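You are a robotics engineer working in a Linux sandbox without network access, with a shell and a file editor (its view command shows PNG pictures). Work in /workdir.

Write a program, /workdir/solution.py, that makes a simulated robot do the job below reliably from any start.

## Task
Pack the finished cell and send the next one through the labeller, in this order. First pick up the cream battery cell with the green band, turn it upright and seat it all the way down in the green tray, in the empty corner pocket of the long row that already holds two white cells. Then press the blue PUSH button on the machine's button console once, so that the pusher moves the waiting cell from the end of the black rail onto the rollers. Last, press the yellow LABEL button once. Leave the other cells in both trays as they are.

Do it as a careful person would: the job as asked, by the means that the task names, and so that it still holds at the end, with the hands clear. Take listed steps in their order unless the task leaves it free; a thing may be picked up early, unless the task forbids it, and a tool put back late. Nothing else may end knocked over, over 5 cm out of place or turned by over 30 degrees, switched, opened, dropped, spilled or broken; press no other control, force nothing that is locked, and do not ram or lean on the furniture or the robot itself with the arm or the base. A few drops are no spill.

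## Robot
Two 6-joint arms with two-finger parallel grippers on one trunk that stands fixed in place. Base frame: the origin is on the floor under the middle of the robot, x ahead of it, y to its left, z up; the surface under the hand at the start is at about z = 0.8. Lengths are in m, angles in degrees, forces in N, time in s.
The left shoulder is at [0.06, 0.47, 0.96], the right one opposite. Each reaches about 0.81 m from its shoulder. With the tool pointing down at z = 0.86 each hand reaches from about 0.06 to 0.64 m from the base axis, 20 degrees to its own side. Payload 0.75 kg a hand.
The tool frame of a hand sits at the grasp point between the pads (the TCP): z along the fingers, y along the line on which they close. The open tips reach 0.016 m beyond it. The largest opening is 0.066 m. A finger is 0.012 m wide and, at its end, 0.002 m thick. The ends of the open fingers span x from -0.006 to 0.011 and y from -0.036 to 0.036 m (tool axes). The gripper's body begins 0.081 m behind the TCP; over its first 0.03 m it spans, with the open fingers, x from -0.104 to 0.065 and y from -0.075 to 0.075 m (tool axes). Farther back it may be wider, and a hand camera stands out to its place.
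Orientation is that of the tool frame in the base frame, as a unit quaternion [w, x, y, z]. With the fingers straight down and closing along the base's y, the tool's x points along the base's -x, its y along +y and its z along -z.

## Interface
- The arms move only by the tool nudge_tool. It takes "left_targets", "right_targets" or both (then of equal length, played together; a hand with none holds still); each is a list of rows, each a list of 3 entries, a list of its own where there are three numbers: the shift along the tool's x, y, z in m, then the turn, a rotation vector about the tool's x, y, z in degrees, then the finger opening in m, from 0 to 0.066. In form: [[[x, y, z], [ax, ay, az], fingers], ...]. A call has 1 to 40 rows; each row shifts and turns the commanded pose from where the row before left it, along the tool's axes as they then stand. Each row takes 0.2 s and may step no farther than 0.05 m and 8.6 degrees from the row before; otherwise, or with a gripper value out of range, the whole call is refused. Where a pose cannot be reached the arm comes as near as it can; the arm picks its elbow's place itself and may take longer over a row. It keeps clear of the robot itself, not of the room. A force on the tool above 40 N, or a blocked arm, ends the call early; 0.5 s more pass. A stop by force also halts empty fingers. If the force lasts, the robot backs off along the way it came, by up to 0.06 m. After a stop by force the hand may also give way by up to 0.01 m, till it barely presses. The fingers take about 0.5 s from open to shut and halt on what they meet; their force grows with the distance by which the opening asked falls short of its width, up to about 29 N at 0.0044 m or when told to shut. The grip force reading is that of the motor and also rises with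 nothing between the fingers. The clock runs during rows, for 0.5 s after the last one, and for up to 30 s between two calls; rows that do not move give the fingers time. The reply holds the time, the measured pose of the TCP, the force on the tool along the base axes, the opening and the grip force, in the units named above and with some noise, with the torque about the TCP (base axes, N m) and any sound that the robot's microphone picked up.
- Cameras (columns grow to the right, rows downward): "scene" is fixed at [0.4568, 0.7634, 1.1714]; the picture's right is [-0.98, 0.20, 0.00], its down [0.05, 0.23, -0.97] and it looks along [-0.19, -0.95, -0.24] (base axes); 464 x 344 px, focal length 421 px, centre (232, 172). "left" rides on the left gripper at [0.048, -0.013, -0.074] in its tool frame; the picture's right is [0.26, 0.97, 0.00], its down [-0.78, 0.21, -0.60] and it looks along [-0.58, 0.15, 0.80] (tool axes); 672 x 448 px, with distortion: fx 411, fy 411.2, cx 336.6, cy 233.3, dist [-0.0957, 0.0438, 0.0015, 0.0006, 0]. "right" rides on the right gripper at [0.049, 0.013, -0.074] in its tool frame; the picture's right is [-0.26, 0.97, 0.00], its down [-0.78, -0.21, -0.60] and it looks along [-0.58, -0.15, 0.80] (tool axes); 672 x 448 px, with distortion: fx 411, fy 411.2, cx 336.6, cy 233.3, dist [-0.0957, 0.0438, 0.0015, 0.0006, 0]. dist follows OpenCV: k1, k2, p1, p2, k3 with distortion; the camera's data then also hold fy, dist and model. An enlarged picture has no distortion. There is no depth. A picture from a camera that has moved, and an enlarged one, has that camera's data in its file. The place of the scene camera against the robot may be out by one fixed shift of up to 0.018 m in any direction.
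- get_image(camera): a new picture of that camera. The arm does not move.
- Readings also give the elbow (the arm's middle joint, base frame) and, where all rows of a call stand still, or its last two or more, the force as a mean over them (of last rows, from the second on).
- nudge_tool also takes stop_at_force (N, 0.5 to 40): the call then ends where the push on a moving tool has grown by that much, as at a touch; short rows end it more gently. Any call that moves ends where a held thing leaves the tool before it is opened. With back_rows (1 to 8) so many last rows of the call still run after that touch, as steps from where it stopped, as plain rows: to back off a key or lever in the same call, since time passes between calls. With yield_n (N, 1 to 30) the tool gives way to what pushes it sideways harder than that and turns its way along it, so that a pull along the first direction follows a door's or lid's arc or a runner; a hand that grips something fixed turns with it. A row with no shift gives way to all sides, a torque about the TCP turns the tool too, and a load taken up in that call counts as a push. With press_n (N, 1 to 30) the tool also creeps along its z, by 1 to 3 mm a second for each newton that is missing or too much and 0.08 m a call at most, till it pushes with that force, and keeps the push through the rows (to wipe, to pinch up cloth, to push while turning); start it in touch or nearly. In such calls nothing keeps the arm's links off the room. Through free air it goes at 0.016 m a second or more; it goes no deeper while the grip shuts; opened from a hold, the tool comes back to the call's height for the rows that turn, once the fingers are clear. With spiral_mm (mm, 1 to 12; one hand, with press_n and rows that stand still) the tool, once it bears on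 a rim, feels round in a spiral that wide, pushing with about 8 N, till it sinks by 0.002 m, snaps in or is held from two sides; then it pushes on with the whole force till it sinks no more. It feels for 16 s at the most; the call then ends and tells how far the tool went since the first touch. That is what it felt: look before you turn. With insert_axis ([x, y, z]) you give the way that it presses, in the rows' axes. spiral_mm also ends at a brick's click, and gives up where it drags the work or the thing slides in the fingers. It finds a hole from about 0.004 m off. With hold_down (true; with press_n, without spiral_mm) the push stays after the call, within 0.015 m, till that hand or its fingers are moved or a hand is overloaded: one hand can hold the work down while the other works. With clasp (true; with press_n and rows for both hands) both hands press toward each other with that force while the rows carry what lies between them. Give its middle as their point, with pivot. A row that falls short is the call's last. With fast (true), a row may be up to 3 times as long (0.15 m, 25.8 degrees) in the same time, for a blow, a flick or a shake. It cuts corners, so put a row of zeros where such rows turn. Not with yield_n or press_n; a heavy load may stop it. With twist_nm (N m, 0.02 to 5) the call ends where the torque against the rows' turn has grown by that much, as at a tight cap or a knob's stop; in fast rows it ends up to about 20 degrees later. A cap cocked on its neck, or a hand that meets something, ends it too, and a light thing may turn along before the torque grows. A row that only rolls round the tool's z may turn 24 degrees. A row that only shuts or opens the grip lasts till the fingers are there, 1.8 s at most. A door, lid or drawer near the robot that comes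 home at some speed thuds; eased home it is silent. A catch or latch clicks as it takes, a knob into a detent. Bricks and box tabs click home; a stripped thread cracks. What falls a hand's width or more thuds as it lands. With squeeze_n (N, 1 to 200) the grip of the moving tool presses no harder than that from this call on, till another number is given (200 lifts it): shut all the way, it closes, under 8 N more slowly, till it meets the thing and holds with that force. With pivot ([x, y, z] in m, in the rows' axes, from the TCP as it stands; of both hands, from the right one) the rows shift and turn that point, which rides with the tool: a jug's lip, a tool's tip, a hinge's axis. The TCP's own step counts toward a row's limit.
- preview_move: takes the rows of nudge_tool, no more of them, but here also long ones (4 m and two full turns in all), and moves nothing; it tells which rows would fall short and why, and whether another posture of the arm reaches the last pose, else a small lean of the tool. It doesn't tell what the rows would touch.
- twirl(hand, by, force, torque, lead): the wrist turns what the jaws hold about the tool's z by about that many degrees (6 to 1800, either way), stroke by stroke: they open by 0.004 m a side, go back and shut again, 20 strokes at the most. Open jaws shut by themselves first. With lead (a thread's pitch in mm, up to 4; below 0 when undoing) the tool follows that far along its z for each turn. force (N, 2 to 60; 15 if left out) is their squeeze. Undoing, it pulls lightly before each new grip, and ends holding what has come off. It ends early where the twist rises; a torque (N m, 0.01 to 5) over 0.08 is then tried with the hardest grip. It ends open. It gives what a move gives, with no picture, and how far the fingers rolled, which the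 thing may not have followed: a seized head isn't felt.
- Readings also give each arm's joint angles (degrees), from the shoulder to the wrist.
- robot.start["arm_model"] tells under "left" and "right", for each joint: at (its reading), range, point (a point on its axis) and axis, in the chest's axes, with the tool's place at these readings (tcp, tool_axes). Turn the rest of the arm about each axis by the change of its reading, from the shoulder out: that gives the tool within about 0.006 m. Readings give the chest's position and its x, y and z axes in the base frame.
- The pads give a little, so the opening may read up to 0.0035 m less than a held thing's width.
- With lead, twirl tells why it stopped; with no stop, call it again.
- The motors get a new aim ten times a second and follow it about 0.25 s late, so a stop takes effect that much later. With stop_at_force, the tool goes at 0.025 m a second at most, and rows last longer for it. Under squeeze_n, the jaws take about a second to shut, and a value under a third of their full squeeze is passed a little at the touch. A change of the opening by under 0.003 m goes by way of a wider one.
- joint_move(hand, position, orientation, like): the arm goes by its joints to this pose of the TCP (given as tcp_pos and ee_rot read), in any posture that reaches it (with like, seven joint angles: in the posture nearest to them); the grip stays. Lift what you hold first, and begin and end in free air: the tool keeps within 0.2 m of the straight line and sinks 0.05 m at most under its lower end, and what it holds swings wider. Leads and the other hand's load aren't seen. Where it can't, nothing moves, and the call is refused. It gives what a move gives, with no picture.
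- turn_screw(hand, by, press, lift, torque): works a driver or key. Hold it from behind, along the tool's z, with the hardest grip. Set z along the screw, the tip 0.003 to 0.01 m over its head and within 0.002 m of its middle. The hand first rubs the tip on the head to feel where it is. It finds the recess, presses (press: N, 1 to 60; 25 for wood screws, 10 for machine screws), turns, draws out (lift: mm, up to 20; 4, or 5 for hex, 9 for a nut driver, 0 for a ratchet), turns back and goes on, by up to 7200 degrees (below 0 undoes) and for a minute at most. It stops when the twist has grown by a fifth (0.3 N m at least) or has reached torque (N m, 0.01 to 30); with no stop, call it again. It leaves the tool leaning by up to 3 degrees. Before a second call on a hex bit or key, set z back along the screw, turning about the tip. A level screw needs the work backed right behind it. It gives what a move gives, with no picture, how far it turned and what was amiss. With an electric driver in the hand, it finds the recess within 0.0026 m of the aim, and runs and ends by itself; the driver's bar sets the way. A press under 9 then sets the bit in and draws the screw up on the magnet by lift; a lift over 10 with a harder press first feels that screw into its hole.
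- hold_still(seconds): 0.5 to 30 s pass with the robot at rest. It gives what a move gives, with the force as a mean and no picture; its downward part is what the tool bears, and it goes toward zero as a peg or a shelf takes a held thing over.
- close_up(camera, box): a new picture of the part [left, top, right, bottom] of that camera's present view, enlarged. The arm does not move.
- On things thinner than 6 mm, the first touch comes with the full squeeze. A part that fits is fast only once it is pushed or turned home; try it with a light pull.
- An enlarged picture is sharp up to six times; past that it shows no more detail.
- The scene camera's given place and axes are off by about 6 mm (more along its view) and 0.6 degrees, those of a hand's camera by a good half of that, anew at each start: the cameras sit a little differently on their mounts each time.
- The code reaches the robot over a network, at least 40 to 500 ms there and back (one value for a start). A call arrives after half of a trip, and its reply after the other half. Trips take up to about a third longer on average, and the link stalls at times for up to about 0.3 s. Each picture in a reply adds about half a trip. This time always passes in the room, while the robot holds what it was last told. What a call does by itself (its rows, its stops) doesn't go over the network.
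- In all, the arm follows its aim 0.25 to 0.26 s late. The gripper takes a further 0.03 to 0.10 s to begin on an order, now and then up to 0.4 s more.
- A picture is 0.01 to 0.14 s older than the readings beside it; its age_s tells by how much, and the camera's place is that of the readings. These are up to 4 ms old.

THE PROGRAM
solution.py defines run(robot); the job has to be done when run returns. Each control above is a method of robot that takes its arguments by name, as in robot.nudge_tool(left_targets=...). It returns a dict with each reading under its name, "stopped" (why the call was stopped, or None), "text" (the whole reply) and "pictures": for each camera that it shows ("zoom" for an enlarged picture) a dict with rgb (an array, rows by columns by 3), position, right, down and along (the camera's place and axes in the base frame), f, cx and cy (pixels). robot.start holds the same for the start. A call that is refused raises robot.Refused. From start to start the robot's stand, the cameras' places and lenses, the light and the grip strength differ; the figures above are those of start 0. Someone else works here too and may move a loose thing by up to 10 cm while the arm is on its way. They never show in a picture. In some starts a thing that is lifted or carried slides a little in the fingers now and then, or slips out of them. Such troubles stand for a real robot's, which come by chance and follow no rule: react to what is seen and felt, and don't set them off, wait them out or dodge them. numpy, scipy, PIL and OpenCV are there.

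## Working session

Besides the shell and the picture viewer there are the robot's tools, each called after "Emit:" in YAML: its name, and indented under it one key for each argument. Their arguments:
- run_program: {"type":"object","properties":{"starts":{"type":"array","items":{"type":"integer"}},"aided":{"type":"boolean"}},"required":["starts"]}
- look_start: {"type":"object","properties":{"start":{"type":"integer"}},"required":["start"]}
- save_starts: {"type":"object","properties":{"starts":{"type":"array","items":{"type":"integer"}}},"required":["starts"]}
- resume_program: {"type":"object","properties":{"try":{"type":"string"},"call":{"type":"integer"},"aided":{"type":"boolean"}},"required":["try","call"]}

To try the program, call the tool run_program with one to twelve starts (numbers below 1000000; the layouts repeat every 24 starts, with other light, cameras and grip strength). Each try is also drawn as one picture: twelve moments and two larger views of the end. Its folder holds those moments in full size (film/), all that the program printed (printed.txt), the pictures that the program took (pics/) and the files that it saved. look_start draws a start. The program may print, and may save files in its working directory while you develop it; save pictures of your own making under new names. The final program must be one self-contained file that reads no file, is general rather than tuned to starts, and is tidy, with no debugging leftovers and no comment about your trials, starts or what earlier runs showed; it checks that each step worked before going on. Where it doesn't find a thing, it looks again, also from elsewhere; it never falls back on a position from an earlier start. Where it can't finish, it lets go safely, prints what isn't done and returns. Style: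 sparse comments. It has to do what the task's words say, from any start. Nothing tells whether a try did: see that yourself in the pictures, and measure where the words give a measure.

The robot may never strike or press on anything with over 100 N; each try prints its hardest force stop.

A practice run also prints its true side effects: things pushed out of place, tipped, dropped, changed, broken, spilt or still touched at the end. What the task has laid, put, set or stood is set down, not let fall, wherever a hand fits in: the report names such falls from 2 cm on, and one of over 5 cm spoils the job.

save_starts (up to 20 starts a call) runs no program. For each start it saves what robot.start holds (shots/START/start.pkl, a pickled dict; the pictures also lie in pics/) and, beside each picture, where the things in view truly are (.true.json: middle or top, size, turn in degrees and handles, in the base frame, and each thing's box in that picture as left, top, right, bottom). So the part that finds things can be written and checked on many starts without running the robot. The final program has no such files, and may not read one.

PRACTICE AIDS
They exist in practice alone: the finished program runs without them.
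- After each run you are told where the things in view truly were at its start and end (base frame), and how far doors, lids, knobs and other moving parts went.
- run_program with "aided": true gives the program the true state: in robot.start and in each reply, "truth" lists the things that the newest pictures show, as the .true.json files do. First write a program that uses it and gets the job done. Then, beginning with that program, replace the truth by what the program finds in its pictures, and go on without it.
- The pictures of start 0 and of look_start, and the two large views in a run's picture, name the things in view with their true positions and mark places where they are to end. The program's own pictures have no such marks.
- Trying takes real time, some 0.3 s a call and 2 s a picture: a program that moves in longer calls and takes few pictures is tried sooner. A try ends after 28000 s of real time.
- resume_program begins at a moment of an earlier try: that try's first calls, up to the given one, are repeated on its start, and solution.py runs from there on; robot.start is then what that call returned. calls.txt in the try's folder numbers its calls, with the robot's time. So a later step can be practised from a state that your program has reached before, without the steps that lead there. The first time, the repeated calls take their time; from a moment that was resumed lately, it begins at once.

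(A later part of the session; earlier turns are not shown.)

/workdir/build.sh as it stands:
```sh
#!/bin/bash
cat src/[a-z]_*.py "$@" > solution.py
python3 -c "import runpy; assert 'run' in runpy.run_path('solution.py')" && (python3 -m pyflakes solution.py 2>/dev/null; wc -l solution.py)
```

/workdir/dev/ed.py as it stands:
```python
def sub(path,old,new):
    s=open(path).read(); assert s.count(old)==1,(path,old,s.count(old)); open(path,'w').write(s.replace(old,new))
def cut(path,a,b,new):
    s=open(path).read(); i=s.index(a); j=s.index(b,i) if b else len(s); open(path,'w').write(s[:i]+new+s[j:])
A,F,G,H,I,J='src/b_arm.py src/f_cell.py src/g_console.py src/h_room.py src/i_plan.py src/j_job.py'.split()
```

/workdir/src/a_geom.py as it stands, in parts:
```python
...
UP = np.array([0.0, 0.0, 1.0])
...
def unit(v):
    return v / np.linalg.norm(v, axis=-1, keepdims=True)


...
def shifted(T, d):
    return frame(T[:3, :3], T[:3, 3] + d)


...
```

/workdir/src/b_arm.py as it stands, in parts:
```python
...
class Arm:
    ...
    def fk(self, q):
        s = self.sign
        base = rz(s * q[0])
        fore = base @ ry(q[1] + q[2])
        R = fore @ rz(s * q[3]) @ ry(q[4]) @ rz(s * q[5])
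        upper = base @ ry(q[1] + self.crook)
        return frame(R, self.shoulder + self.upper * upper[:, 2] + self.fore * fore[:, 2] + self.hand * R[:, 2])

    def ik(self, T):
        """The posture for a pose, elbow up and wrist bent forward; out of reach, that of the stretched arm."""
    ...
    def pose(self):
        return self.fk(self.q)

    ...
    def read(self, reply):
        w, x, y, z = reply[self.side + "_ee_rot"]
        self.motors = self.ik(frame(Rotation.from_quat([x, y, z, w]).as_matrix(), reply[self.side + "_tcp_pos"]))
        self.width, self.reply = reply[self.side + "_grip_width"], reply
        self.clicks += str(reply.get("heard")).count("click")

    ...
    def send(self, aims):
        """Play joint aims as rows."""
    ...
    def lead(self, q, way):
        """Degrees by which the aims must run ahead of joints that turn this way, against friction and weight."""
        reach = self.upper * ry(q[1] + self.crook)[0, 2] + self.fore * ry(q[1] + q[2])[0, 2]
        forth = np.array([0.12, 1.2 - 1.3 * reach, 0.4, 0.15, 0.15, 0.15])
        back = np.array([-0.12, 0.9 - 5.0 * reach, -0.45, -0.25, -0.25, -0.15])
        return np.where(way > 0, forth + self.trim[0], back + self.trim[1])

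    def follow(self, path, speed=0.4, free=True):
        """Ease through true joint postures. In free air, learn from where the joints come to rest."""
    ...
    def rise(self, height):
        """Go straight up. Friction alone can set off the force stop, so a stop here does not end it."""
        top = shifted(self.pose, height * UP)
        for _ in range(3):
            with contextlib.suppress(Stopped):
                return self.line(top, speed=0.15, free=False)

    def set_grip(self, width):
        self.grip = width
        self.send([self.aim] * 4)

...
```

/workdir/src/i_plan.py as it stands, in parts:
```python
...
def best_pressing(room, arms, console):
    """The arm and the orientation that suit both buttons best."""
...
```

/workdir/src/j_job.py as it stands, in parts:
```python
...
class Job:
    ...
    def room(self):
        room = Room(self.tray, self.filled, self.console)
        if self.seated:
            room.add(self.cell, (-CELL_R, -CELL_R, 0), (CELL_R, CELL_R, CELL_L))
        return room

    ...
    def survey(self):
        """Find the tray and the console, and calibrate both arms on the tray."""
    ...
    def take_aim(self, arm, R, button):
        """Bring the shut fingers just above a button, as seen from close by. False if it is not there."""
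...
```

Emit:
run_program:
  starts: [3,4,6,8]

```text
start 3: the program ran to its end; ended at 1048 s after 484 calls; force stops 9, the hardest at 40 N; side effects: none; picture: runs/023_start3/film.png
truly, at the start (base frame, m): labelled cell middle [0.38, 0.195, 0.811], turned 0.0 degrees; green finished tray pocket two top [0.371, 0.067, 0.803], turned 180.0 degrees; blue push button middle [0.517, 0.031, 0.857], slid to -0.0 (shut 0.0, open 0.003); yellow label button middle [0.517, -0.009, 0.857], slid to -0.0 (shut 0.0, open 0.003); stock cell middle [0.371, -0.047, 0.838], turned -90.0 degrees; stock cell middle [0.371, -0.009, 0.838], turned -90.0 degrees; stock cell middle [0.409, -0.047, 0.838], turned -90.0 degrees; green finished tray middle [0.39, 0.01, 0.813], turned 180.0 degrees; white feed button middle [0.517, 0.071, 0.857], slid to -0.0 (shut 0.0, open 0.003); new cell middle [0.519, 0.153, 0.838], turned -61.0 degrees; new cell middle [0.519, 0.191, 0.838], turned -99.0 degrees; red emergency stop middle [0.517, -0.142, 0.877], slid to 0.0 (shut 0.0, open 0.006); new cell middle [0.519, 0.229, 0.838], turned 94.0 degrees; black reset button middle [0.517, -0.089, 0.857], slid to -0.0 (shut 0.0, open 0.003); green cycle button middle [0.517, -0.049, 0.857], slid to -0.0 (shut 0.0, open 0.003); new cell middle [0.519, 0.267, 0.838], turned -111.0 degrees
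truly, at the end (base frame, m): labelled cell middle [0.38, 0.195, 0.811], turned 0.0 degrees; green finished tray pocket two top [0.371, 0.067, 0.803], turned 180.0 degrees; blue push button middle [0.517, 0.031, 0.857], slid to -0.0 (shut 0.0, open 0.003); yellow label button middle [0.517, -0.009, 0.857], slid to -0.0 (shut 0.0, open 0.003); white feed button middle [0.517, 0.071, 0.857], slid to -0.0 (shut 0.0, open 0.003); green cycle button middle [0.517, -0.049, 0.857], slid to -0.0 (shut 0.0, open 0.003); black reset button middle [0.517, -0.089, 0.857], slid to -0.0 (shut 0.0, open 0.003); new cell middle [0.519, 0.153, 0.838], turned -61.0 degrees; purple returned cell middle [0.557, 0.153, 0.838], turned -20.0 degrees; stock cell middle [0.409, -0.047, 0.838], turned -90.0 degrees; green finished tray middle [0.39, 0.01, 0.813], turned 180.0 degrees; stock cell middle [0.371, -0.009, 0.838], turned -90.0 degrees; red emergency stop middle [0.517, -0.142, 0.877], slid to 0.0 (shut 0.0, open 0.006); new cell middle [0.519, 0.191, 0.838], turned -99.0 degrees; stock cell middle [0.371, -0.047, 0.838], turned -90.0 degrees; blue returned cell middle [0.557, 0.191, 0.838], turned -70.0 degrees
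truly, parts that move: blue push button slides from 0 (shut) to 3 (open) mm: -0 at the start, -0.1 to 3 on the way, -0 at the end; yellow label button slides from 0 (shut) to 3 (open) mm: -0 at the start, -0 to -0 on the way, -0 at the end; white feed button slides from 0 (shut) to 3 (open) mm: -0 at the start, -0 to -0 on the way, -0 at the end; red emergency stop slides from 0 (shut) to 6 (open) mm: 0 at the start, 0 to 0 on the way, 0 at the end; black reset button slides from 0 (shut) to 3 (open) mm: -0 at the start, -0 to -0 on the way, -0 at the end; green cycle button slides from 0 (shut) to 3 (open) mm: -0 at the start, -0 to -0 on the way, -0 at the end; red main switch turns from 0 (shut) to 90 (open) degrees: 90 at the start, 90 to 90 on the way, 90 at the end; red tester probe slides from 0 (shut) to 13 (open) mm: 0 at the start, 0 to 0 on the way, 0 at the end
left [ 42.  40.  71.   8.  36. -14.]
(1, 2.2, 0.6, 1.2) 11111S111111111121111111s1 [-0.3  0.7 -1.9 -7.3 13.6] [-3.9 -7.9]
(2, 2.2, 0.6, 1.2) 1111111111111111111111111 [-0.3  0.3 -2.  -7.2 13.7] [-3.1 -8. ]
(1, 2.6, 0.6, 1.2) 111111S1111111111111111S111 [-0.1 -0.2 -1.6 -7.3 15.7] [-3.  -8.2]
(2, 2.0, 0.6, 2.5) 1111112111111111121111111 [-0.2  0.3 -3.9 -7.1 11.3] [-5.5 -8.1]
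(1, 2.2, 0.3, 2.5) 1111S11111S1111111111111111 [ 0.  -0.3 -3.4 -7.1 11.4] [-5.2 -8. ]
(1, 2.0, 1.2, 1.2) 11111111121S1111111111S111S1 [-0.   0.2 -2.1 -7.2 15.7] [-4.5 -8.2]

start 4: the program ran to its end; ended at 1070 s after 486 calls; force stops 13, the hardest at 40 N; side effects: none; picture: runs/023_start4/film.png
truly, at the start (base frame, m): labelled cell middle [0.38, 0.145, 0.811], turned 0.0 degrees; green finished tray pocket two top [0.371, 0.017, 0.803], turned 180.0 degrees; blue push button middle [0.517, -0.019, 0.857], slid to -0.0 (shut 0.0, open 0.003); yellow label button middle [0.517, -0.059, 0.857], slid to -0.0 (shut 0.0, open 0.003); stock cell middle [0.371, -0.097, 0.838], turned -90.0 degrees; stock cell middle [0.371, -0.059, 0.838], turned -90.0 degrees; stock cell middle [0.409, -0.097, 0.838], turned -90.0 degrees; green finished tray middle [0.39, -0.04, 0.813], turned 180.0 degrees; new cell middle [0.519, 0.179, 0.838], turned 94.0 degrees; new cell middle [0.519, 0.141, 0.838], turned -99.0 degrees; new cell middle [0.519, 0.217, 0.838], turned -111.0 degrees; new cell middle [0.519, 0.103, 0.838], turned -61.0 degrees; red emergency stop middle [0.517, -0.192, 0.877], slid to 0.0 (shut 0.0, open 0.006); white feed button middle [0.517, 0.021, 0.857], slid to -0.0 (shut 0.0, open 0.003); black reset button middle [0.517, -0.139, 0.857], slid to -0.0 (shut 0.0, open 0.003); green cycle button middle [0.517, -0.099, 0.857], slid to -0.0 (shut 0.0, open 0.003)
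truly, at the end (base frame, m): labelled cell middle [0.38, 0.145, 0.811], turned 0.0 degrees; green finished tray pocket two top [0.371, 0.017, 0.803], turned 180.0 degrees; blue push button middle [0.517, -0.019, 0.857], slid to -0.0 (shut 0.0, open 0.003); yellow label button middle [0.517, -0.059, 0.857], slid to -0.0 (shut 0.0, open 0.003); white feed button middle [0.517, 0.021, 0.857], slid to -0.0 (shut 0.0, open 0.003); new cell middle [0.519, 0.103, 0.838], turned -61.0 degrees; purple returned cell middle [0.557, 0.103, 0.838], turned -20.0 degrees; stock cell middle [0.409, -0.097, 0.838], turned -90.0 degrees; green finished tray middle [0.39, -0.04, 0.813], turned 180.0 degrees; stock cell middle [0.371, -0.059, 0.838], turned -90.0 degrees; red emergency stop middle [0.517, -0.192, 0.877], slid to 0.0 (shut 0.0, open 0.006); new cell middle [0.519, 0.141, 0.838], turned -99.0 degrees; stock cell middle [0.371, -0.097, 0.838], turned -90.0 degrees; blue returned cell middle [0.557, 0.141, 0.838], turned -70.0 degrees; red main switch middle [0.571, -0.192, 0.862], turned to 90.0 degrees (shut 0.0, open 90.0); black infeed tray middle [0.538, 0.16, 0.813], turned -90.0 degrees
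truly, parts that move: blue push button slides from 0 (shut) to 3 (open) mm: -0 at the start, -0 to 3 on the way, -0 at the end; yellow label button slides from 0 (shut) to 3 (open) mm: -0 at the start, -0 to -0 on the way, -0 at the end; red emergency stop slides from 0 (shut) to 6 (open) mm: 0 at the start, 0 to 0 on the way, 0 at the end; white feed button slides from 0 (shut) to 3 (open) mm: -0 at the start, -0 to -0 on the way, -0 at the end; black reset button slides from 0 (shut) to 3 (open) mm: -0 at the start, -0 to -0 on the way, -0 at the end; green cycle button slides from 0 (shut) to 3 (open) mm: -0 at the start, -0 to -0 on the way, -0 at the end; red main switch turns from 0 (shut) to 90 (open) degrees: 90 at the start, 90 to 90 on the way, 90 at the end; red tester probe slides from 0 (shut) to 13 (open) mm: 0 at the start, 0 to 0 on the way, 0 at the end
right [ 44.  45.  60.   5.  45. -10.]
(1, 2.2, 0.6, 1.2) 11111s1121111121212111111 [ 0.2  0.2 -0.7 -4.1 16.6] [-3.1 -4.4]
(2, 2.2, 0.6, 1.2) 1111112121111111111111111 [-0.2 -0.1 -1.2 -4.1 15.6] [-2.9 -4.4]
(1, 2.6, 0.6, 1.2) 22S1111121S111121111121S2S121 [ 0.1  0.3 -1.  -4.1 16.4] [-1.8 -4.3]
(2, 2.0, 0.6, 2.5) 2211S112111111111111221112 [ 0.2  0.3 -3.1 -4.  13.9] [-6.1 -4.3]
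(1, 2.2, 0.3, 2.5) 111112S11111111212S111111S1S1S [ 0.1  0.1 -2.6 -4.  12.9] [-5.6 -4.2]
(1, 2.0, 1.2, 1.2) 11111111111111111S1111111S1 [ 0.   0.7 -1.7 -4.1 15.1] [-3.5 -4.3]

start 6: the program ran to its end; ended at 1117 s after 486 calls; force stops 8, the hardest at 40 N; side effects: none; picture: runs/023_start6/film.png
truly, at the start (base frame, m): labelled cell middle [0.38, 0.195, 0.811], turned 0.0 degrees; green finished tray pocket two top [0.371, 0.067, 0.803], turned 180.0 degrees; blue push button middle [0.517, 0.031, 0.857], slid to -0.0 (shut 0.0, open 0.003); yellow label button middle [0.517, -0.009, 0.857], slid to -0.0 (shut 0.0, open 0.003); stock cell middle [0.371, -0.047, 0.838], turned -90.0 degrees; stock cell middle [0.371, -0.009, 0.838], turned -90.0 degrees; stock cell middle [0.409, -0.047, 0.838], turned -90.0 degrees; green finished tray middle [0.39, 0.01, 0.813], turned 180.0 degrees; red emergency stop middle [0.517, -0.142, 0.877], slid to 0.0 (shut 0.0, open 0.006); new cell middle [0.519, 0.191, 0.838], turned -99.0 degrees; new cell middle [0.519, 0.153, 0.838], turned -61.0 degrees; new cell middle [0.519, 0.229, 0.838], turned 94.0 degrees; black reset button middle [0.517, -0.089, 0.857], slid to -0.0 (shut 0.0, open 0.003); green cycle button middle [0.517, -0.049, 0.857], slid to -0.0 (shut 0.0, open 0.003); new cell middle [0.519, 0.267, 0.838], turned -111.0 degrees; blue returned cell middle [0.557, 0.191, 0.838], turned -70.0 degrees
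truly, at the end (base frame, m): labelled cell middle [0.38, 0.195, 0.811], turned 0.0 degrees; green finished tray pocket two top [0.371, 0.067, 0.803], turned 180.0 degrees; blue push button middle [0.517, 0.031, 0.857], slid to -0.0 (shut 0.0, open 0.003); yellow label button middle [0.517, -0.009, 0.857], slid to -0.0 (shut 0.0, open 0.003); white feed button middle [0.517, 0.071, 0.857], slid to -0.0 (shut 0.0, open 0.003); green cycle button middle [0.517, -0.049, 0.857], slid to -0.0 (shut 0.0, open 0.003); black reset button middle [0.517, -0.089, 0.857], slid to -0.0 (shut 0.0, open 0.003); new cell middle [0.519, 0.153, 0.838], turned -61.0 degrees; purple returned cell middle [0.557, 0.153, 0.838], turned -20.0 degrees; stock cell middle [0.409, -0.047, 0.838], turned -90.0 degrees; green finished tray middle [0.39, 0.01, 0.813], turned 180.0 degrees; stock cell middle [0.371, -0.009, 0.838], turned -90.0 degrees; new cell middle [0.519, 0.191, 0.838], turned -99.0 degrees; red emergency stop middle [0.517, -0.142, 0.877], slid to 0.0 (shut 0.0, open 0.006); stock cell middle [0.371, -0.047, 0.838], turned -90.0 degrees; blue returned cell middle [0.557, 0.191, 0.838], turned -70.0 degrees
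truly, parts that move: blue push button slides from 0 (shut) to 3 (open) mm: -0 at the start, -0 to 3 on the way, -0 at the end; yellow label button slides from 0 (shut) to 3 (open) mm: -0 at the start, -0 to -0 on the way, -0 at the end; red emergency stop slides from 0 (shut) to 6 (open) mm: 0 at the start, 0 to 0 on the way, 0 at the end; black reset button slides from 0 (shut) to 3 (open) mm: -0 at the start, -0 to -0 on the way, -0 at the end; green cycle button slides from 0 (shut) to 3 (open) mm: -0 at the start, -0 to -0 on the way, -0 at the end; red main switch turns from 0 (shut) to 90 (open) degrees: 90 at the start, 90 to 90 on the way, 90 at the end; red tester probe slides from 0 (shut) to 13 (open) mm: 0 at the start, 0 to 0 on the way, 0 at the end; white feed button slides from 0 (shut) to 3 (open) mm: -0 at the start, -0 to -0 on the way, -0 at the end
left [ 42.  39.  73.   8.  34. -14.]
(1, 2.2, 0.6, 1.2) 111111211S11s111111S1211111 [ 0.2  0.1 -1.9 -6.8 13.4] [-2.8 -7.1]
(2, 2.2, 0.6, 1.2) 1111111111111111111111111 [-0.3  0.7 -1.8 -6.9 13.1] [-3.5 -7. ]
(1, 2.6, 0.6, 1.2) 111111S1111111111211111111 [ 0.1  0.5 -1.5 -6.9 15.9] [-3.1 -7.2]
(2, 2.0, 0.6, 2.5) 11111211S1111111121112112S1 [ 0.2  0.3 -3.9 -6.8 11.3] [-4.9 -6.9]
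(1, 2.2, 0.3, 2.5) 11111S11111111111111111111 [ 0.2  0.2 -3.6 -6.7 13. ] [-6.1 -7. ]
(1, 2.0, 1.2, 1.2) 1111s11121111111111111111 [ 0.1  0.5 -2.2 -6.8 21. ] [-3.3 -7. ]

start 8: the program ran to its end; ended at 1231 s after 482 calls; force stops 16, the hardest at 40 N; side effects: none; picture: runs/023_start8/film.png
truly, at the start (base frame, m): labelled cell middle [0.38, 0.095, 0.811], turned 0.0 degrees; green finished tray pocket two top [0.371, -0.033, 0.803], turned -180.0 degrees; blue push button middle [0.517, -0.069, 0.857], slid to -0.0 (shut 0.0, open 0.003); yellow label button middle [0.517, -0.109, 0.857], slid to -0.0 (shut 0.0, open 0.003); stock cell middle [0.371, -0.147, 0.838], turned -90.0 degrees; red emergency stop middle [0.517, -0.242, 0.877], slid to 0.0 (shut 0.0, open 0.006); stock cell middle [0.409, -0.147, 0.838], turned -90.0 degrees; stock cell middle [0.371, -0.109, 0.838], turned -90.0 degrees; black reset button middle [0.517, -0.189, 0.857], slid to -0.0 (shut 0.0, open 0.003); green cycle button middle [0.517, -0.149, 0.857], slid to -0.0 (shut 0.0, open 0.003); green finished tray middle [0.39, -0.09, 0.813], turned -180.0 degrees; red main switch middle [0.571, -0.242, 0.862], turned to 90.0 degrees (shut 0.0, open 90.0); white feed button middle [0.517, -0.029, 0.857], slid to -0.0 (shut 0.0, open 0.003); new cell middle [0.519, 0.091, 0.838], turned -99.0 degrees; new cell middle [0.519, 0.129, 0.838], turned 94.0 degrees; new cell middle [0.519, 0.053, 0.838], turned -61.0 degrees
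truly, at the end (base frame, m): labelled cell middle [0.38, 0.095, 0.811], turned 0.0 degrees; green finished tray pocket two top [0.371, -0.033, 0.803], turned -180.0 degrees; blue push button middle [0.517, -0.069, 0.857], slid to -0.0 (shut 0.0, open 0.003); yellow label button middle [0.517, -0.109, 0.857], slid to -0.0 (shut 0.0, open 0.003); white feed button middle [0.517, -0.029, 0.857], slid to -0.0 (shut 0.0, open 0.003); green cycle button middle [0.517, -0.149, 0.857], slid to -0.0 (shut 0.0, open 0.003); new cell middle [0.519, 0.053, 0.838], turned -61.0 degrees; purple returned cell middle [0.557, 0.053, 0.838], turned -20.0 degrees; stock cell middle [0.409, -0.147, 0.838], turned -90.0 degrees; green finished tray middle [0.39, -0.09, 0.813], turned -180.0 degrees; stock cell middle [0.371, -0.109, 0.838], turned -90.0 degrees; new cell middle [0.519, 0.091, 0.838], turned -99.0 degrees; blue returned cell middle [0.557, 0.091, 0.838], turned -70.0 degrees; stock cell middle [0.371, -0.147, 0.838], turned -90.0 degrees; red main switch middle [0.571, -0.242, 0.862], turned to 90.0 degrees (shut 0.0, open 90.0); black infeed tray middle [0.538, 0.11, 0.813], turned -90.0 degrees
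truly, parts that move: blue push button slides from 0 (shut) to 3 (open) mm: -0 at the start, -0 to 3 on the way, -0 at the end; yellow label button slides from 0 (shut) to 3 (open) mm: -0 at the start, -0 to -0 on the way, -0 at the end; red emergency stop slides from 0 (shut) to 6 (open) mm: 0 at the start, 0 to 0 on the way, 0 at the end; black reset button slides from 0 (shut) to 3 (open) mm: -0 at the start, -0 to -0 on the way, -0 at the end; green cycle button slides from 0 (shut) to 3 (open) mm: -0 at the start, -0 to -0 on the way, -0 at the end; red main switch turns from 0 (shut) to 90 (open) degrees: 90 at the start, 90 to 90 on the way, 90 at the end; white feed button slides from 0 (shut) to 3 (open) mm: -0 at the start, -0 to -0 on the way, -0 at the end; tester contact pin slides from 0 (shut) to 4 (open) mm: -0 at the start, -0 to -0 on the way, -0 at the end
right [44. 43. 60. -9. 59. 28.]
(1, 2.2, 0.6, 1.2) 111111S1111S11111111S1111S111 [-0.1  0.4 -2.7 -7.3 14.9] [-4.7 -7.6]
(2, 2.2, 0.6, 1.2) 11111111s1211111111111111 [ 0.1  0.2 -2.4 -7.4 14. ] [-5.3 -7.6]
(1, 2.6, 0.6, 1.2) 111111S111121111111111S1111S [-0.2 -0.2 -2.1 -7.4 16.4] [-4.6 -7.7]
(2, 2.0, 0.6, 2.5) 1112121111111112212211112 [-0.2  0.  -5.4 -7.3 12.7] [-8.2 -7.6]
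(1, 2.2, 0.3, 2.5) 14S111S1110s11111S111111111S1S [-0.1 -0.2 -4.4 -7.3 13.3] [-8.3 -7.7]
(1, 2.0, 1.2, 1.2) 12111S111s1111111111111111 [ 0.3  0.9 -3.  -7.3 16.9] [-7.1 -7.6]
```

```bash
cd /workdir && cat > dev/exp9.py <<'EOF'

def run(robot):
    job=Job(robot); job.survey()
    arm,R=best_pressing(job.room(),job.arms,job.console); arm.set_grip(0.0)
    s=np.array([0,2.2,.6,0,1.0,0])
    V=[(1,.4,.84,0),(2,.4,.84,0),(2,.7,.84,0),(3,.7,.84,0),(1,.4,1.0,1),(2,.4,.9,1),(2,.4,.6,0)]
    job.take_aim(arm,R,0); o=unit((arm.pose[:3,3]-arm.shoulder)*[1,1,0]); touch=shifted(arm.pose,.002*o-.004*UP); qc=arm.ik(touch)
    print(arm.side,qc.round()); arm.rise(.02)
    S=['']*len(V); D=[[] for v in V]; rel=0
    for k in range(25*len(V)):
        v=k%len(V); n,lam,mu,tap=V[v]; q0=qc-lam*s; c=arm.clicks
        try: arm.follow([q0-.5*s],speed=.3,free=False); arm.follow([q0],speed=.15)
        except Stopped: S[v]+='s'; arm.rise(.02); continue
        rel+=arm.clicks-c
        m=qc+mu*s-arm.offsets; a0=arm.aim; a1=np.where(s!=0,m+arm.lead(m,np.sign(s)),a0)
        d0=(arm.pose-arm.fk(q0))[:3,3]; c=arm.clicks; t=''
        try: arm.send([a0+(a1-a0)*(i+1)/n for i in range(n)]+[a0-s]*tap)
        except Stopped: t='S'
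        d=(arm.pose-touch)[:3,3]; D[v].append((1000*d0@o,1000*d0[2],1000*d@o,1000*d[2],np.linalg.norm(arm.reply[arm.side+'_force'])))
        S[v]+=str(arm.clicks-c)+t
    for v,t,d in zip(V,S,D): print(v,t,np.median(d,0).round(1),np.min(d,0)[2:4].round(1))
    print('release',rel); arm.rise(.04)
EOF
./build.sh dev/exp9.py
```

```text
1367 solution.py
```

Emit:
run_program:
  starts: [3,4,7,8]
  aided: true

```text
start 3: the program ran to its end; ended at 1158 s after 559 calls; force stops 19, the hardest at 40 N; side effects: none; picture: runs/024_start3/film.png
truly, at the start (base frame, m): labelled cell middle [0.38, 0.195, 0.811], turned 0.0 degrees; green finished tray pocket two top [0.371, 0.067, 0.803], turned 180.0 degrees; blue push button middle [0.517, 0.031, 0.857], slid to -0.0 (shut 0.0, open 0.003); yellow label button middle [0.517, -0.009, 0.857], slid to -0.0 (shut 0.0, open 0.003); stock cell middle [0.371, -0.047, 0.838], turned -90.0 degrees; stock cell middle [0.371, -0.009, 0.838], turned -90.0 degrees; stock cell middle [0.409, -0.047, 0.838], turned -90.0 degrees; green finished tray middle [0.39, 0.01, 0.813], turned 180.0 degrees; white feed button middle [0.517, 0.071, 0.857], slid to -0.0 (shut 0.0, open 0.003); new cell middle [0.519, 0.153, 0.838], turned -61.0 degrees; new cell middle [0.519, 0.191, 0.838], turned -99.0 degrees; red emergency stop middle [0.517, -0.142, 0.877], slid to 0.0 (shut 0.0, open 0.006); new cell middle [0.519, 0.229, 0.838], turned 94.0 degrees; black reset button middle [0.517, -0.089, 0.857], slid to -0.0 (shut 0.0, open 0.003); green cycle button middle [0.517, -0.049, 0.857], slid to -0.0 (shut 0.0, open 0.003); new cell middle [0.519, 0.267, 0.838], turned -111.0 degrees
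truly, at the end (base frame, m): labelled cell middle [0.38, 0.195, 0.811], turned 0.0 degrees; green finished tray pocket two top [0.371, 0.067, 0.803], turned 180.0 degrees; blue push button middle [0.517, 0.031, 0.857], slid to -0.0 (shut 0.0, open 0.003); yellow label button middle [0.517, -0.009, 0.857], slid to -0.0 (shut 0.0, open 0.003); white feed button middle [0.517, 0.071, 0.857], slid to -0.0 (shut 0.0, open 0.003); green cycle button middle [0.517, -0.049, 0.857], slid to -0.0 (shut 0.0, open 0.003); new cell middle [0.519, 0.153, 0.838], turned -61.0 degrees; black reset button middle [0.517, -0.089, 0.857], slid to -0.0 (shut 0.0, open 0.003); purple returned cell middle [0.557, 0.153, 0.838], turned -20.0 degrees; stock cell middle [0.409, -0.047, 0.838], turned -90.0 degrees; green finished tray middle [0.39, 0.01, 0.813], turned 180.0 degrees; stock cell middle [0.371, -0.009, 0.838], turned -90.0 degrees; new cell middle [0.519, 0.191, 0.838], turned -99.0 degrees; blue returned cell middle [0.557, 0.191, 0.838], turned -70.0 degrees; stock cell middle [0.371, -0.047, 0.838], turned -90.0 degrees; red emergency stop middle [0.517, -0.142, 0.877], slid to 0.0 (shut 0.0, open 0.006)
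truly, parts that move: blue push button slides from 0 (shut) to 3 (open) mm: -0 at the start, -0 to 3 on the way, -0 at the end; yellow label button slides from 0 (shut) to 3 (open) mm: -0 at the start, -0 to -0 on the way, -0 at the end; white feed button slides from 0 (shut) to 3 (open) mm: -0 at the start, -0 to -0 on the way, -0 at the end; red emergency stop slides from 0 (shut) to 6 (open) mm: 0 at the start, 0 to 0 on the way, 0 at the end; black reset button slides from 0 (shut) to 3 (open) mm: -0 at the start, -0 to -0 on the way, -0 at the end; green cycle button slides from 0 (shut) to 3 (open) mm: -0 at the start, -0 to -0 on the way, -0 at the end; red main switch turns from 0 (shut) to 90 (open) degrees: 90 at the start, 90 to 90 on the way, 90 at the end; red tester probe slides from 0 (shut) to 13 (open) mm: 0 at the start, 0 to 0 on the way, 0 at the end
left [ 42.  40.  71.   8.  35. -13.]
(1, 0.4, 0.84, 0) 1112S11111S11S111S111S11111111S [-0.4  0.  -0.9 -3.4 13.4] [-4.4 -4.8]
(2, 0.4, 0.84, 0) 1111111121211122111112111 [-0.1  0.7 -0.7 -3.4 13.9] [-2.5 -4.5]
(2, 0.7, 0.84, 0) 11111111S111S111111S1S11S11111 [-0.2 -0.3 -0.8 -3.4 13.1] [-1.9 -4.5]
(3, 0.7, 0.84, 0) 1111211112111111111121111 [-0.4  0.2 -0.5 -3.4 13.3] [-3.4 -4.3]
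(1, 0.4, 1.0, 1) 1111111S1111121111ss121S12S1 [-0.2 -0.3  4.8 11.8  7. ] [-1.8 -3.1]
(2, 0.4, 0.9, 1) 11111112S1111111111S1111111S [ 0.3  0.7  5.3 12.4  6.8] [-1.3 -3. ]
(2, 0.4, 0.6, 0) 1111111111111111111111111 [-0.1  0.3 -0.5 -3.2 10.8] [-4.3 -4.3]
release 1

start 4: the program ran to its end; ended at 1203 s after 562 calls; force stops 15, the hardest at 40 N; side effects: none; picture: runs/024_start4/film.png
truly, at the start (base frame, m): labelled cell middle [0.38, 0.145, 0.811], turned 0.0 degrees; green finished tray pocket two top [0.371, 0.017, 0.803], turned 180.0 degrees; blue push button middle [0.517, -0.019, 0.857], slid to -0.0 (shut 0.0, open 0.003); yellow label button middle [0.517, -0.059, 0.857], slid to -0.0 (shut 0.0, open 0.003); stock cell middle [0.371, -0.097, 0.838], turned -90.0 degrees; stock cell middle [0.371, -0.059, 0.838], turned -90.0 degrees; stock cell middle [0.409, -0.097, 0.838], turned -90.0 degrees; green finished tray middle [0.39, -0.04, 0.813], turned 180.0 degrees; new cell middle [0.519, 0.179, 0.838], turned 94.0 degrees; new cell middle [0.519, 0.141, 0.838], turned -99.0 degrees; new cell middle [0.519, 0.217, 0.838], turned -111.0 degrees; new cell middle [0.519, 0.103, 0.838], turned -61.0 degrees; red emergency stop middle [0.517, -0.192, 0.877], slid to 0.0 (shut 0.0, open 0.006); white feed button middle [0.517, 0.021, 0.857], slid to -0.0 (shut 0.0, open 0.003); black reset button middle [0.517, -0.139, 0.857], slid to -0.0 (shut 0.0, open 0.003); green cycle button middle [0.517, -0.099, 0.857], slid to -0.0 (shut 0.0, open 0.003)
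truly, at the end (base frame, m): labelled cell middle [0.38, 0.145, 0.811], turned 0.0 degrees; green finished tray pocket two top [0.371, 0.017, 0.803], turned 180.0 degrees; blue push button middle [0.517, -0.019, 0.857], slid to -0.0 (shut 0.0, open 0.003); yellow label button middle [0.517, -0.059, 0.857], slid to -0.0 (shut 0.0, open 0.003); white feed button middle [0.517, 0.021, 0.857], slid to -0.0 (shut 0.0, open 0.003); new cell middle [0.519, 0.103, 0.838], turned -61.0 degrees; purple returned cell middle [0.557, 0.103, 0.838], turned -20.0 degrees; stock cell middle [0.409, -0.097, 0.838], turned -90.0 degrees; green finished tray middle [0.39, -0.04, 0.813], turned 180.0 degrees; stock cell middle [0.371, -0.059, 0.838], turned -90.0 degrees; new cell middle [0.519, 0.141, 0.838], turned -99.0 degrees; blue returned cell middle [0.557, 0.141, 0.838], turned -70.0 degrees; red emergency stop middle [0.517, -0.192, 0.877], slid to 0.0 (shut 0.0, open 0.006); stock cell middle [0.371, -0.097, 0.838], turned -90.0 degrees; red main switch middle [0.571, -0.192, 0.862], turned to 90.0 degrees (shut 0.0, open 90.0); black infeed tray middle [0.538, 0.16, 0.813], turned -90.0 degrees
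truly, parts that move: blue push button slides from 0 (shut) to 3 (open) mm: -0 at the start, -0 to 3 on the way, -0 at the end; yellow label button slides from 0 (shut) to 3 (open) mm: -0 at the start, -0 to -0 on the way, -0 at the end; red emergency stop slides from 0 (shut) to 6 (open) mm: 0 at the start, 0 to 0 on the way, 0 at the end; white feed button slides from 0 (shut) to 3 (open) mm: -0 at the start, -0 to -0 on the way, -0 at the end; black reset button slides from 0 (shut) to 3 (open) mm: -0 at the start, -0 to -0 on the way, -0 at the end; green cycle button slides from 0 (shut) to 3 (open) mm: -0 at the start, -0 to -0 on the way, -0 at the end; red main switch turns from 0 (shut) to 90 (open) degrees: 90 at the start, 90 to 90 on the way, 90 at the end; red tester probe slides from 0 (shut) to 13 (open) mm: 0 at the start, 0 to 0 on the way, 0 at the end
right [45. 45. 60. -3. 45.  7.]
(1, 0.4, 0.84, 0) 2S111S1111111S11S1S1111S111S1S111 [ 0.3  0.3 -0.1 -1.9 14.8] [-2.2 -2.2]
(2, 0.4, 0.84, 0) 1111111111112111111121111 [-0.4  0.6 -0.2 -1.9 14.3] [-4.  -2.2]
(2, 0.7, 0.84, 0) 11S11111S11S1111S1111111S11111 [-0.1  0.3 -0.3 -1.9 14.5] [-3.7 -2.1]
(3, 0.7, 0.84, 0) 1111111111112111112121111 [-0.2 -0.1 -0.1 -1.9 14. ] [-2.7 -2.2]
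(1, 0.4, 1.0, 1) 11111121111111S111S11111111 [-0.   0.4  5.   9.   7.9] [-0.2 -1.6]
(2, 0.4, 0.9, 1) 1211111111112112111111111 [0.1 1.2 5.  8.1 7.9] [2.3 3.8]
(2, 0.4, 0.6, 0) 1111111111111211111111111 [ 0.4  0.5 -0.  -1.8 14.6] [-2.5 -2. ]
release 1

start 7: the program ran to its end; ended at 1153 s after 558 calls; force stops 12, the hardest at 40 N; side effects: none; picture: runs/024_start7/film.png
truly, at the start (base frame, m): labelled cell middle [0.38, 0.145, 0.811], turned 0.0 degrees; green finished tray pocket two top [0.371, 0.017, 0.803], turned 180.0 degrees; blue push button middle [0.517, -0.019, 0.857], slid to -0.0 (shut 0.0, open 0.003); yellow label button middle [0.517, -0.059, 0.857], slid to -0.0 (shut 0.0, open 0.003); stock cell middle [0.371, -0.097, 0.838], turned -90.0 degrees; stock cell middle [0.371, -0.059, 0.838], turned -90.0 degrees; stock cell middle [0.409, -0.097, 0.838], turned -90.0 degrees; green finished tray middle [0.39, -0.04, 0.813], turned 180.0 degrees; red emergency stop middle [0.517, -0.192, 0.877], slid to 0.0 (shut 0.0, open 0.006); green cycle button middle [0.517, -0.099, 0.857], slid to -0.0 (shut 0.0, open 0.003); black reset button middle [0.517, -0.139, 0.857], slid to -0.0 (shut 0.0, open 0.003); white feed button middle [0.517, 0.021, 0.857], slid to -0.0 (shut 0.0, open 0.003); new cell middle [0.519, 0.103, 0.838], turned -61.0 degrees; new cell middle [0.519, 0.141, 0.838], turned -99.0 degrees; new cell middle [0.519, 0.179, 0.838], turned 94.0 degrees; new cell middle [0.519, 0.217, 0.838], turned -111.0 degrees
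truly, at the end (base frame, m): labelled cell middle [0.38, 0.145, 0.811], turned 0.0 degrees; green finished tray pocket two top [0.371, 0.017, 0.803], turned 180.0 degrees; blue push button middle [0.517, -0.019, 0.857], slid to -0.0 (shut 0.0, open 0.003); yellow label button middle [0.517, -0.059, 0.857], slid to -0.0 (shut 0.0, open 0.003); white feed button middle [0.517, 0.021, 0.857], slid to -0.0 (shut 0.0, open 0.003); green cycle button middle [0.517, -0.099, 0.857], slid to -0.0 (shut 0.0, open 0.003); black reset button middle [0.517, -0.139, 0.857], slid to -0.0 (shut 0.0, open 0.003); new cell middle [0.519, 0.103, 0.838], turned -61.0 degrees; purple returned cell middle [0.557, 0.103, 0.838], turned -20.0 degrees; stock cell middle [0.409, -0.097, 0.838], turned -90.0 degrees; green finished tray middle [0.39, -0.04, 0.813], turned 180.0 degrees; stock cell middle [0.371, -0.059, 0.838], turned -90.0 degrees; new cell middle [0.519, 0.141, 0.838], turned -99.0 degrees; red emergency stop middle [0.517, -0.192, 0.877], slid to 0.0 (shut 0.0, open 0.006); blue returned cell middle [0.557, 0.141, 0.838], turned -70.0 degrees; stock cell middle [0.371, -0.097, 0.838], turned -90.0 degrees
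truly, parts that move: blue push button slides from 0 (shut) to 3 (open) mm: -0 at the start, -0 to 3 on the way, -0 at the end; yellow label button slides from 0 (shut) to 3 (open) mm: -0 at the start, -0 to -0 on the way, -0 at the end; red emergency stop slides from 0 (shut) to 6 (open) mm: 0 at the start, 0 to 0 on the way, 0 at the end; green cycle button slides from 0 (shut) to 3 (open) mm: -0 at the start, -0 to -0 on the way, -0 at the end; black reset button slides from 0 (shut) to 3 (open) mm: -0 at the start, -0 to -0 on the way, -0 at the end; white feed button slides from 0 (shut) to 3 (open) mm: -0 at the start, -0 to -0 on the way, -0 at the end; red main switch turns from 0 (shut) to 90 (open) degrees: 90 at the start, 90 to 90 on the way, 90 at the end; red tester probe slides from 0 (shut) to 13 (open) mm: 0 at the start, 0 to 0 on the way, 0 at the end
right [44. 45. 60.  5. 46. -9.]
(1, 0.4, 0.84, 0) 11111S11112111S11111S1S1S11111 [ 0.2  0.3 -0.9 -3.7 15.4] [-4.4 -4. ]
(2, 0.4, 0.84, 0) 1211111111221111111111111 [-0.   0.2 -0.8 -3.6 14.7] [-3.  -3.9]
(2, 0.7, 0.84, 0) 111111111S11111111S111111S11 [-0.3 -0.1 -0.9 -3.7 13.7] [-2.8 -4. ]
(3, 0.7, 0.84, 0) 1212111112111211111111111 [-0.2  0.6 -0.7 -3.7 15. ] [-2.4 -4. ]
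(1, 0.4, 1.0, 1) 1S21111111S111111S1111111111 [0.4 0.2 4.9 6.1 8.2] [-0.6 -2.9]
(2, 0.4, 0.9, 1) 1112111111111111111111111S [-0.3  1.2  5.   7.2  8. ] [-1.9 -3.5]
(2, 0.4, 0.6, 0) 1112111112111111111111111 [ 0.1  0.8 -0.5 -3.6 13.7] [-3.8 -3.7]
release 1

start 8: the program ran to its end; ended at 1370 s after 560 calls; force stops 14, the hardest at 40 N; side effects: none; picture: runs/024_start8/film.png
truly, at the start (base frame, m): labelled cell middle [0.38, 0.095, 0.811], turned 0.0 degrees; green finished tray pocket two top [0.371, -0.033, 0.803], turned -180.0 degrees; blue push button middle [0.517, -0.069, 0.857], slid to -0.0 (shut 0.0, open 0.003); yellow label button middle [0.517, -0.109, 0.857], slid to -0.0 (shut 0.0, open 0.003); stock cell middle [0.371, -0.147, 0.838], turned -90.0 degrees; red emergency stop middle [0.517, -0.242, 0.877], slid to 0.0 (shut 0.0, open 0.006); stock cell middle [0.409, -0.147, 0.838], turned -90.0 degrees; stock cell middle [0.371, -0.109, 0.838], turned -90.0 degrees; black reset button middle [0.517, -0.189, 0.857], slid to -0.0 (shut 0.0, open 0.003); green cycle button middle [0.517, -0.149, 0.857], slid to -0.0 (shut 0.0, open 0.003); green finished tray middle [0.39, -0.09, 0.813], turned -180.0 degrees; red main switch middle [0.571, -0.242, 0.862], turned to 90.0 degrees (shut 0.0, open 90.0); white feed button middle [0.517, -0.029, 0.857], slid to -0.0 (shut 0.0, open 0.003); new cell middle [0.519, 0.091, 0.838], turned -99.0 degrees; new cell middle [0.519, 0.129, 0.838], turned 94.0 degrees; new cell middle [0.519, 0.053, 0.838], turned -61.0 degrees
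truly, at the end (base frame, m): labelled cell middle [0.38, 0.095, 0.811], turned 0.0 degrees; green finished tray pocket two top [0.371, -0.033, 0.803], turned -180.0 degrees; blue push button middle [0.517, -0.069, 0.857], slid to -0.0 (shut 0.0, open 0.003); yellow label button middle [0.517, -0.109, 0.857], slid to -0.0 (shut 0.0, open 0.003); white feed button middle [0.517, -0.029, 0.857], slid to -0.0 (shut 0.0, open 0.003); green cycle button middle [0.517, -0.149, 0.857], slid to -0.0 (shut 0.0, open 0.003); black reset button middle [0.517, -0.189, 0.857], slid to -0.0 (shut 0.0, open 0.003); new cell middle [0.519, 0.053, 0.838], turned -61.0 degrees; purple returned cell middle [0.557, 0.053, 0.838], turned -20.0 degrees; stock cell middle [0.409, -0.147, 0.838], turned -90.0 degrees; green finished tray middle [0.39, -0.09, 0.813], turned -180.0 degrees; stock cell middle [0.371, -0.109, 0.838], turned -90.0 degrees; new cell middle [0.519, 0.091, 0.838], turned -99.0 degrees; blue returned cell middle [0.557, 0.091, 0.838], turned -70.0 degrees; stock cell middle [0.371, -0.147, 0.838], turned -90.0 degrees; red main switch middle [0.571, -0.242, 0.862], turned to 90.0 degrees (shut 0.0, open 90.0)
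truly, parts that move: blue push button slides from 0 (shut) to 3 (open) mm: -0 at the start, -0 to 3 on the way, -0 at the end; yellow label button slides from 0 (shut) to 3 (open) mm: -0 at the start, -0 to -0 on the way, -0 at the end; red emergency stop slides from 0 (shut) to 6 (open) mm: 0 at the start, 0 to 0 on the way, 0 at the end; black reset button slides from 0 (shut) to 3 (open) mm: -0 at the start, -0 to -0 on the way, -0 at the end; green cycle button slides from 0 (shut) to 3 (open) mm: -0 at the start, -0 to -0 on the way, -0 at the end; red main switch turns from 0 (shut) to 90 (open) degrees: 90 at the start, 90 to 90 on the way, 90 at the end; white feed button slides from 0 (shut) to 3 (open) mm: -0 at the start, -0 to -0 on the way, -0 at the end; tester contact pin slides from 0 (shut) to 4 (open) mm: -0 at the start, -0 to -0 on the way, -0 at the end
right [ 44.  43.  61. -10.  58.  28.]
(1, 0.4, 0.84, 0) 1S11111S1111S11111111111S11S11 [-0.4 -0.1 -0.4 -1.5 17. ] [-2.4 -1.7]
(2, 0.4, 0.84, 0) 1111111111S1111111111S11111 [ 0.1  0.1 -0.3 -1.4 13.3] [-1.9 -1.7]
(2, 0.7, 0.84, 0) 111111S11111111S111111S1111S1 [-0.2  0.6  0.2 -1.5 16. ] [-1.6 -1.6]
(3, 0.7, 0.84, 0) 1111111111111111111111111 [ 0.   0.6  0.2 -1.4 16.7] [-1.1 -1.6]
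(1, 0.4, 1.0, 1) 11111111111111S11211S111111 [-0.5  0.1  5.8  9.   9.9] [ 0.9 -0.5]
(2, 0.4, 0.9, 1) 21111112111S12111111211111 [ 0.4  1.1  6.2  9.6 11.5] [ 0.4 -0.9]
(2, 0.4, 0.6, 0) 1111111111211111111111111 [ 0.3 -0.3  0.1 -1.3 14.8] [-2.3 -1.5]
release 2
```

```bash
cd /workdir && python3 - <<'EOF'
exec(open('dev/ed.py').read())
p='dev/exp9.py'
sub(p,"V=[(1,.4,.84,0),(2,.4,.84,0),(2,.7,.84,0),(3,.7,.84,0),(1,.4,1.0,1),(2,.4,.9,1),(2,.4,.6,0)]","V=[(2,.7,.84,0),(2,1.0,.6,0),(2,.8,.7,1),(3,1.5,.7,0),(2,.85,.5,0)]; SS=[s,np.array([0,2.0,1.0,0,1.0,0])]")
sub(p,"range(25*len(V))","range(35*len(V))")
sub(p,"n,lam,mu,tap=V[v];","n,lam,mu,w=V[v]; s=SS[w]; tap=0;")
EOF
./build.sh dev/exp9.py
```

```text
1367 solution.py
```

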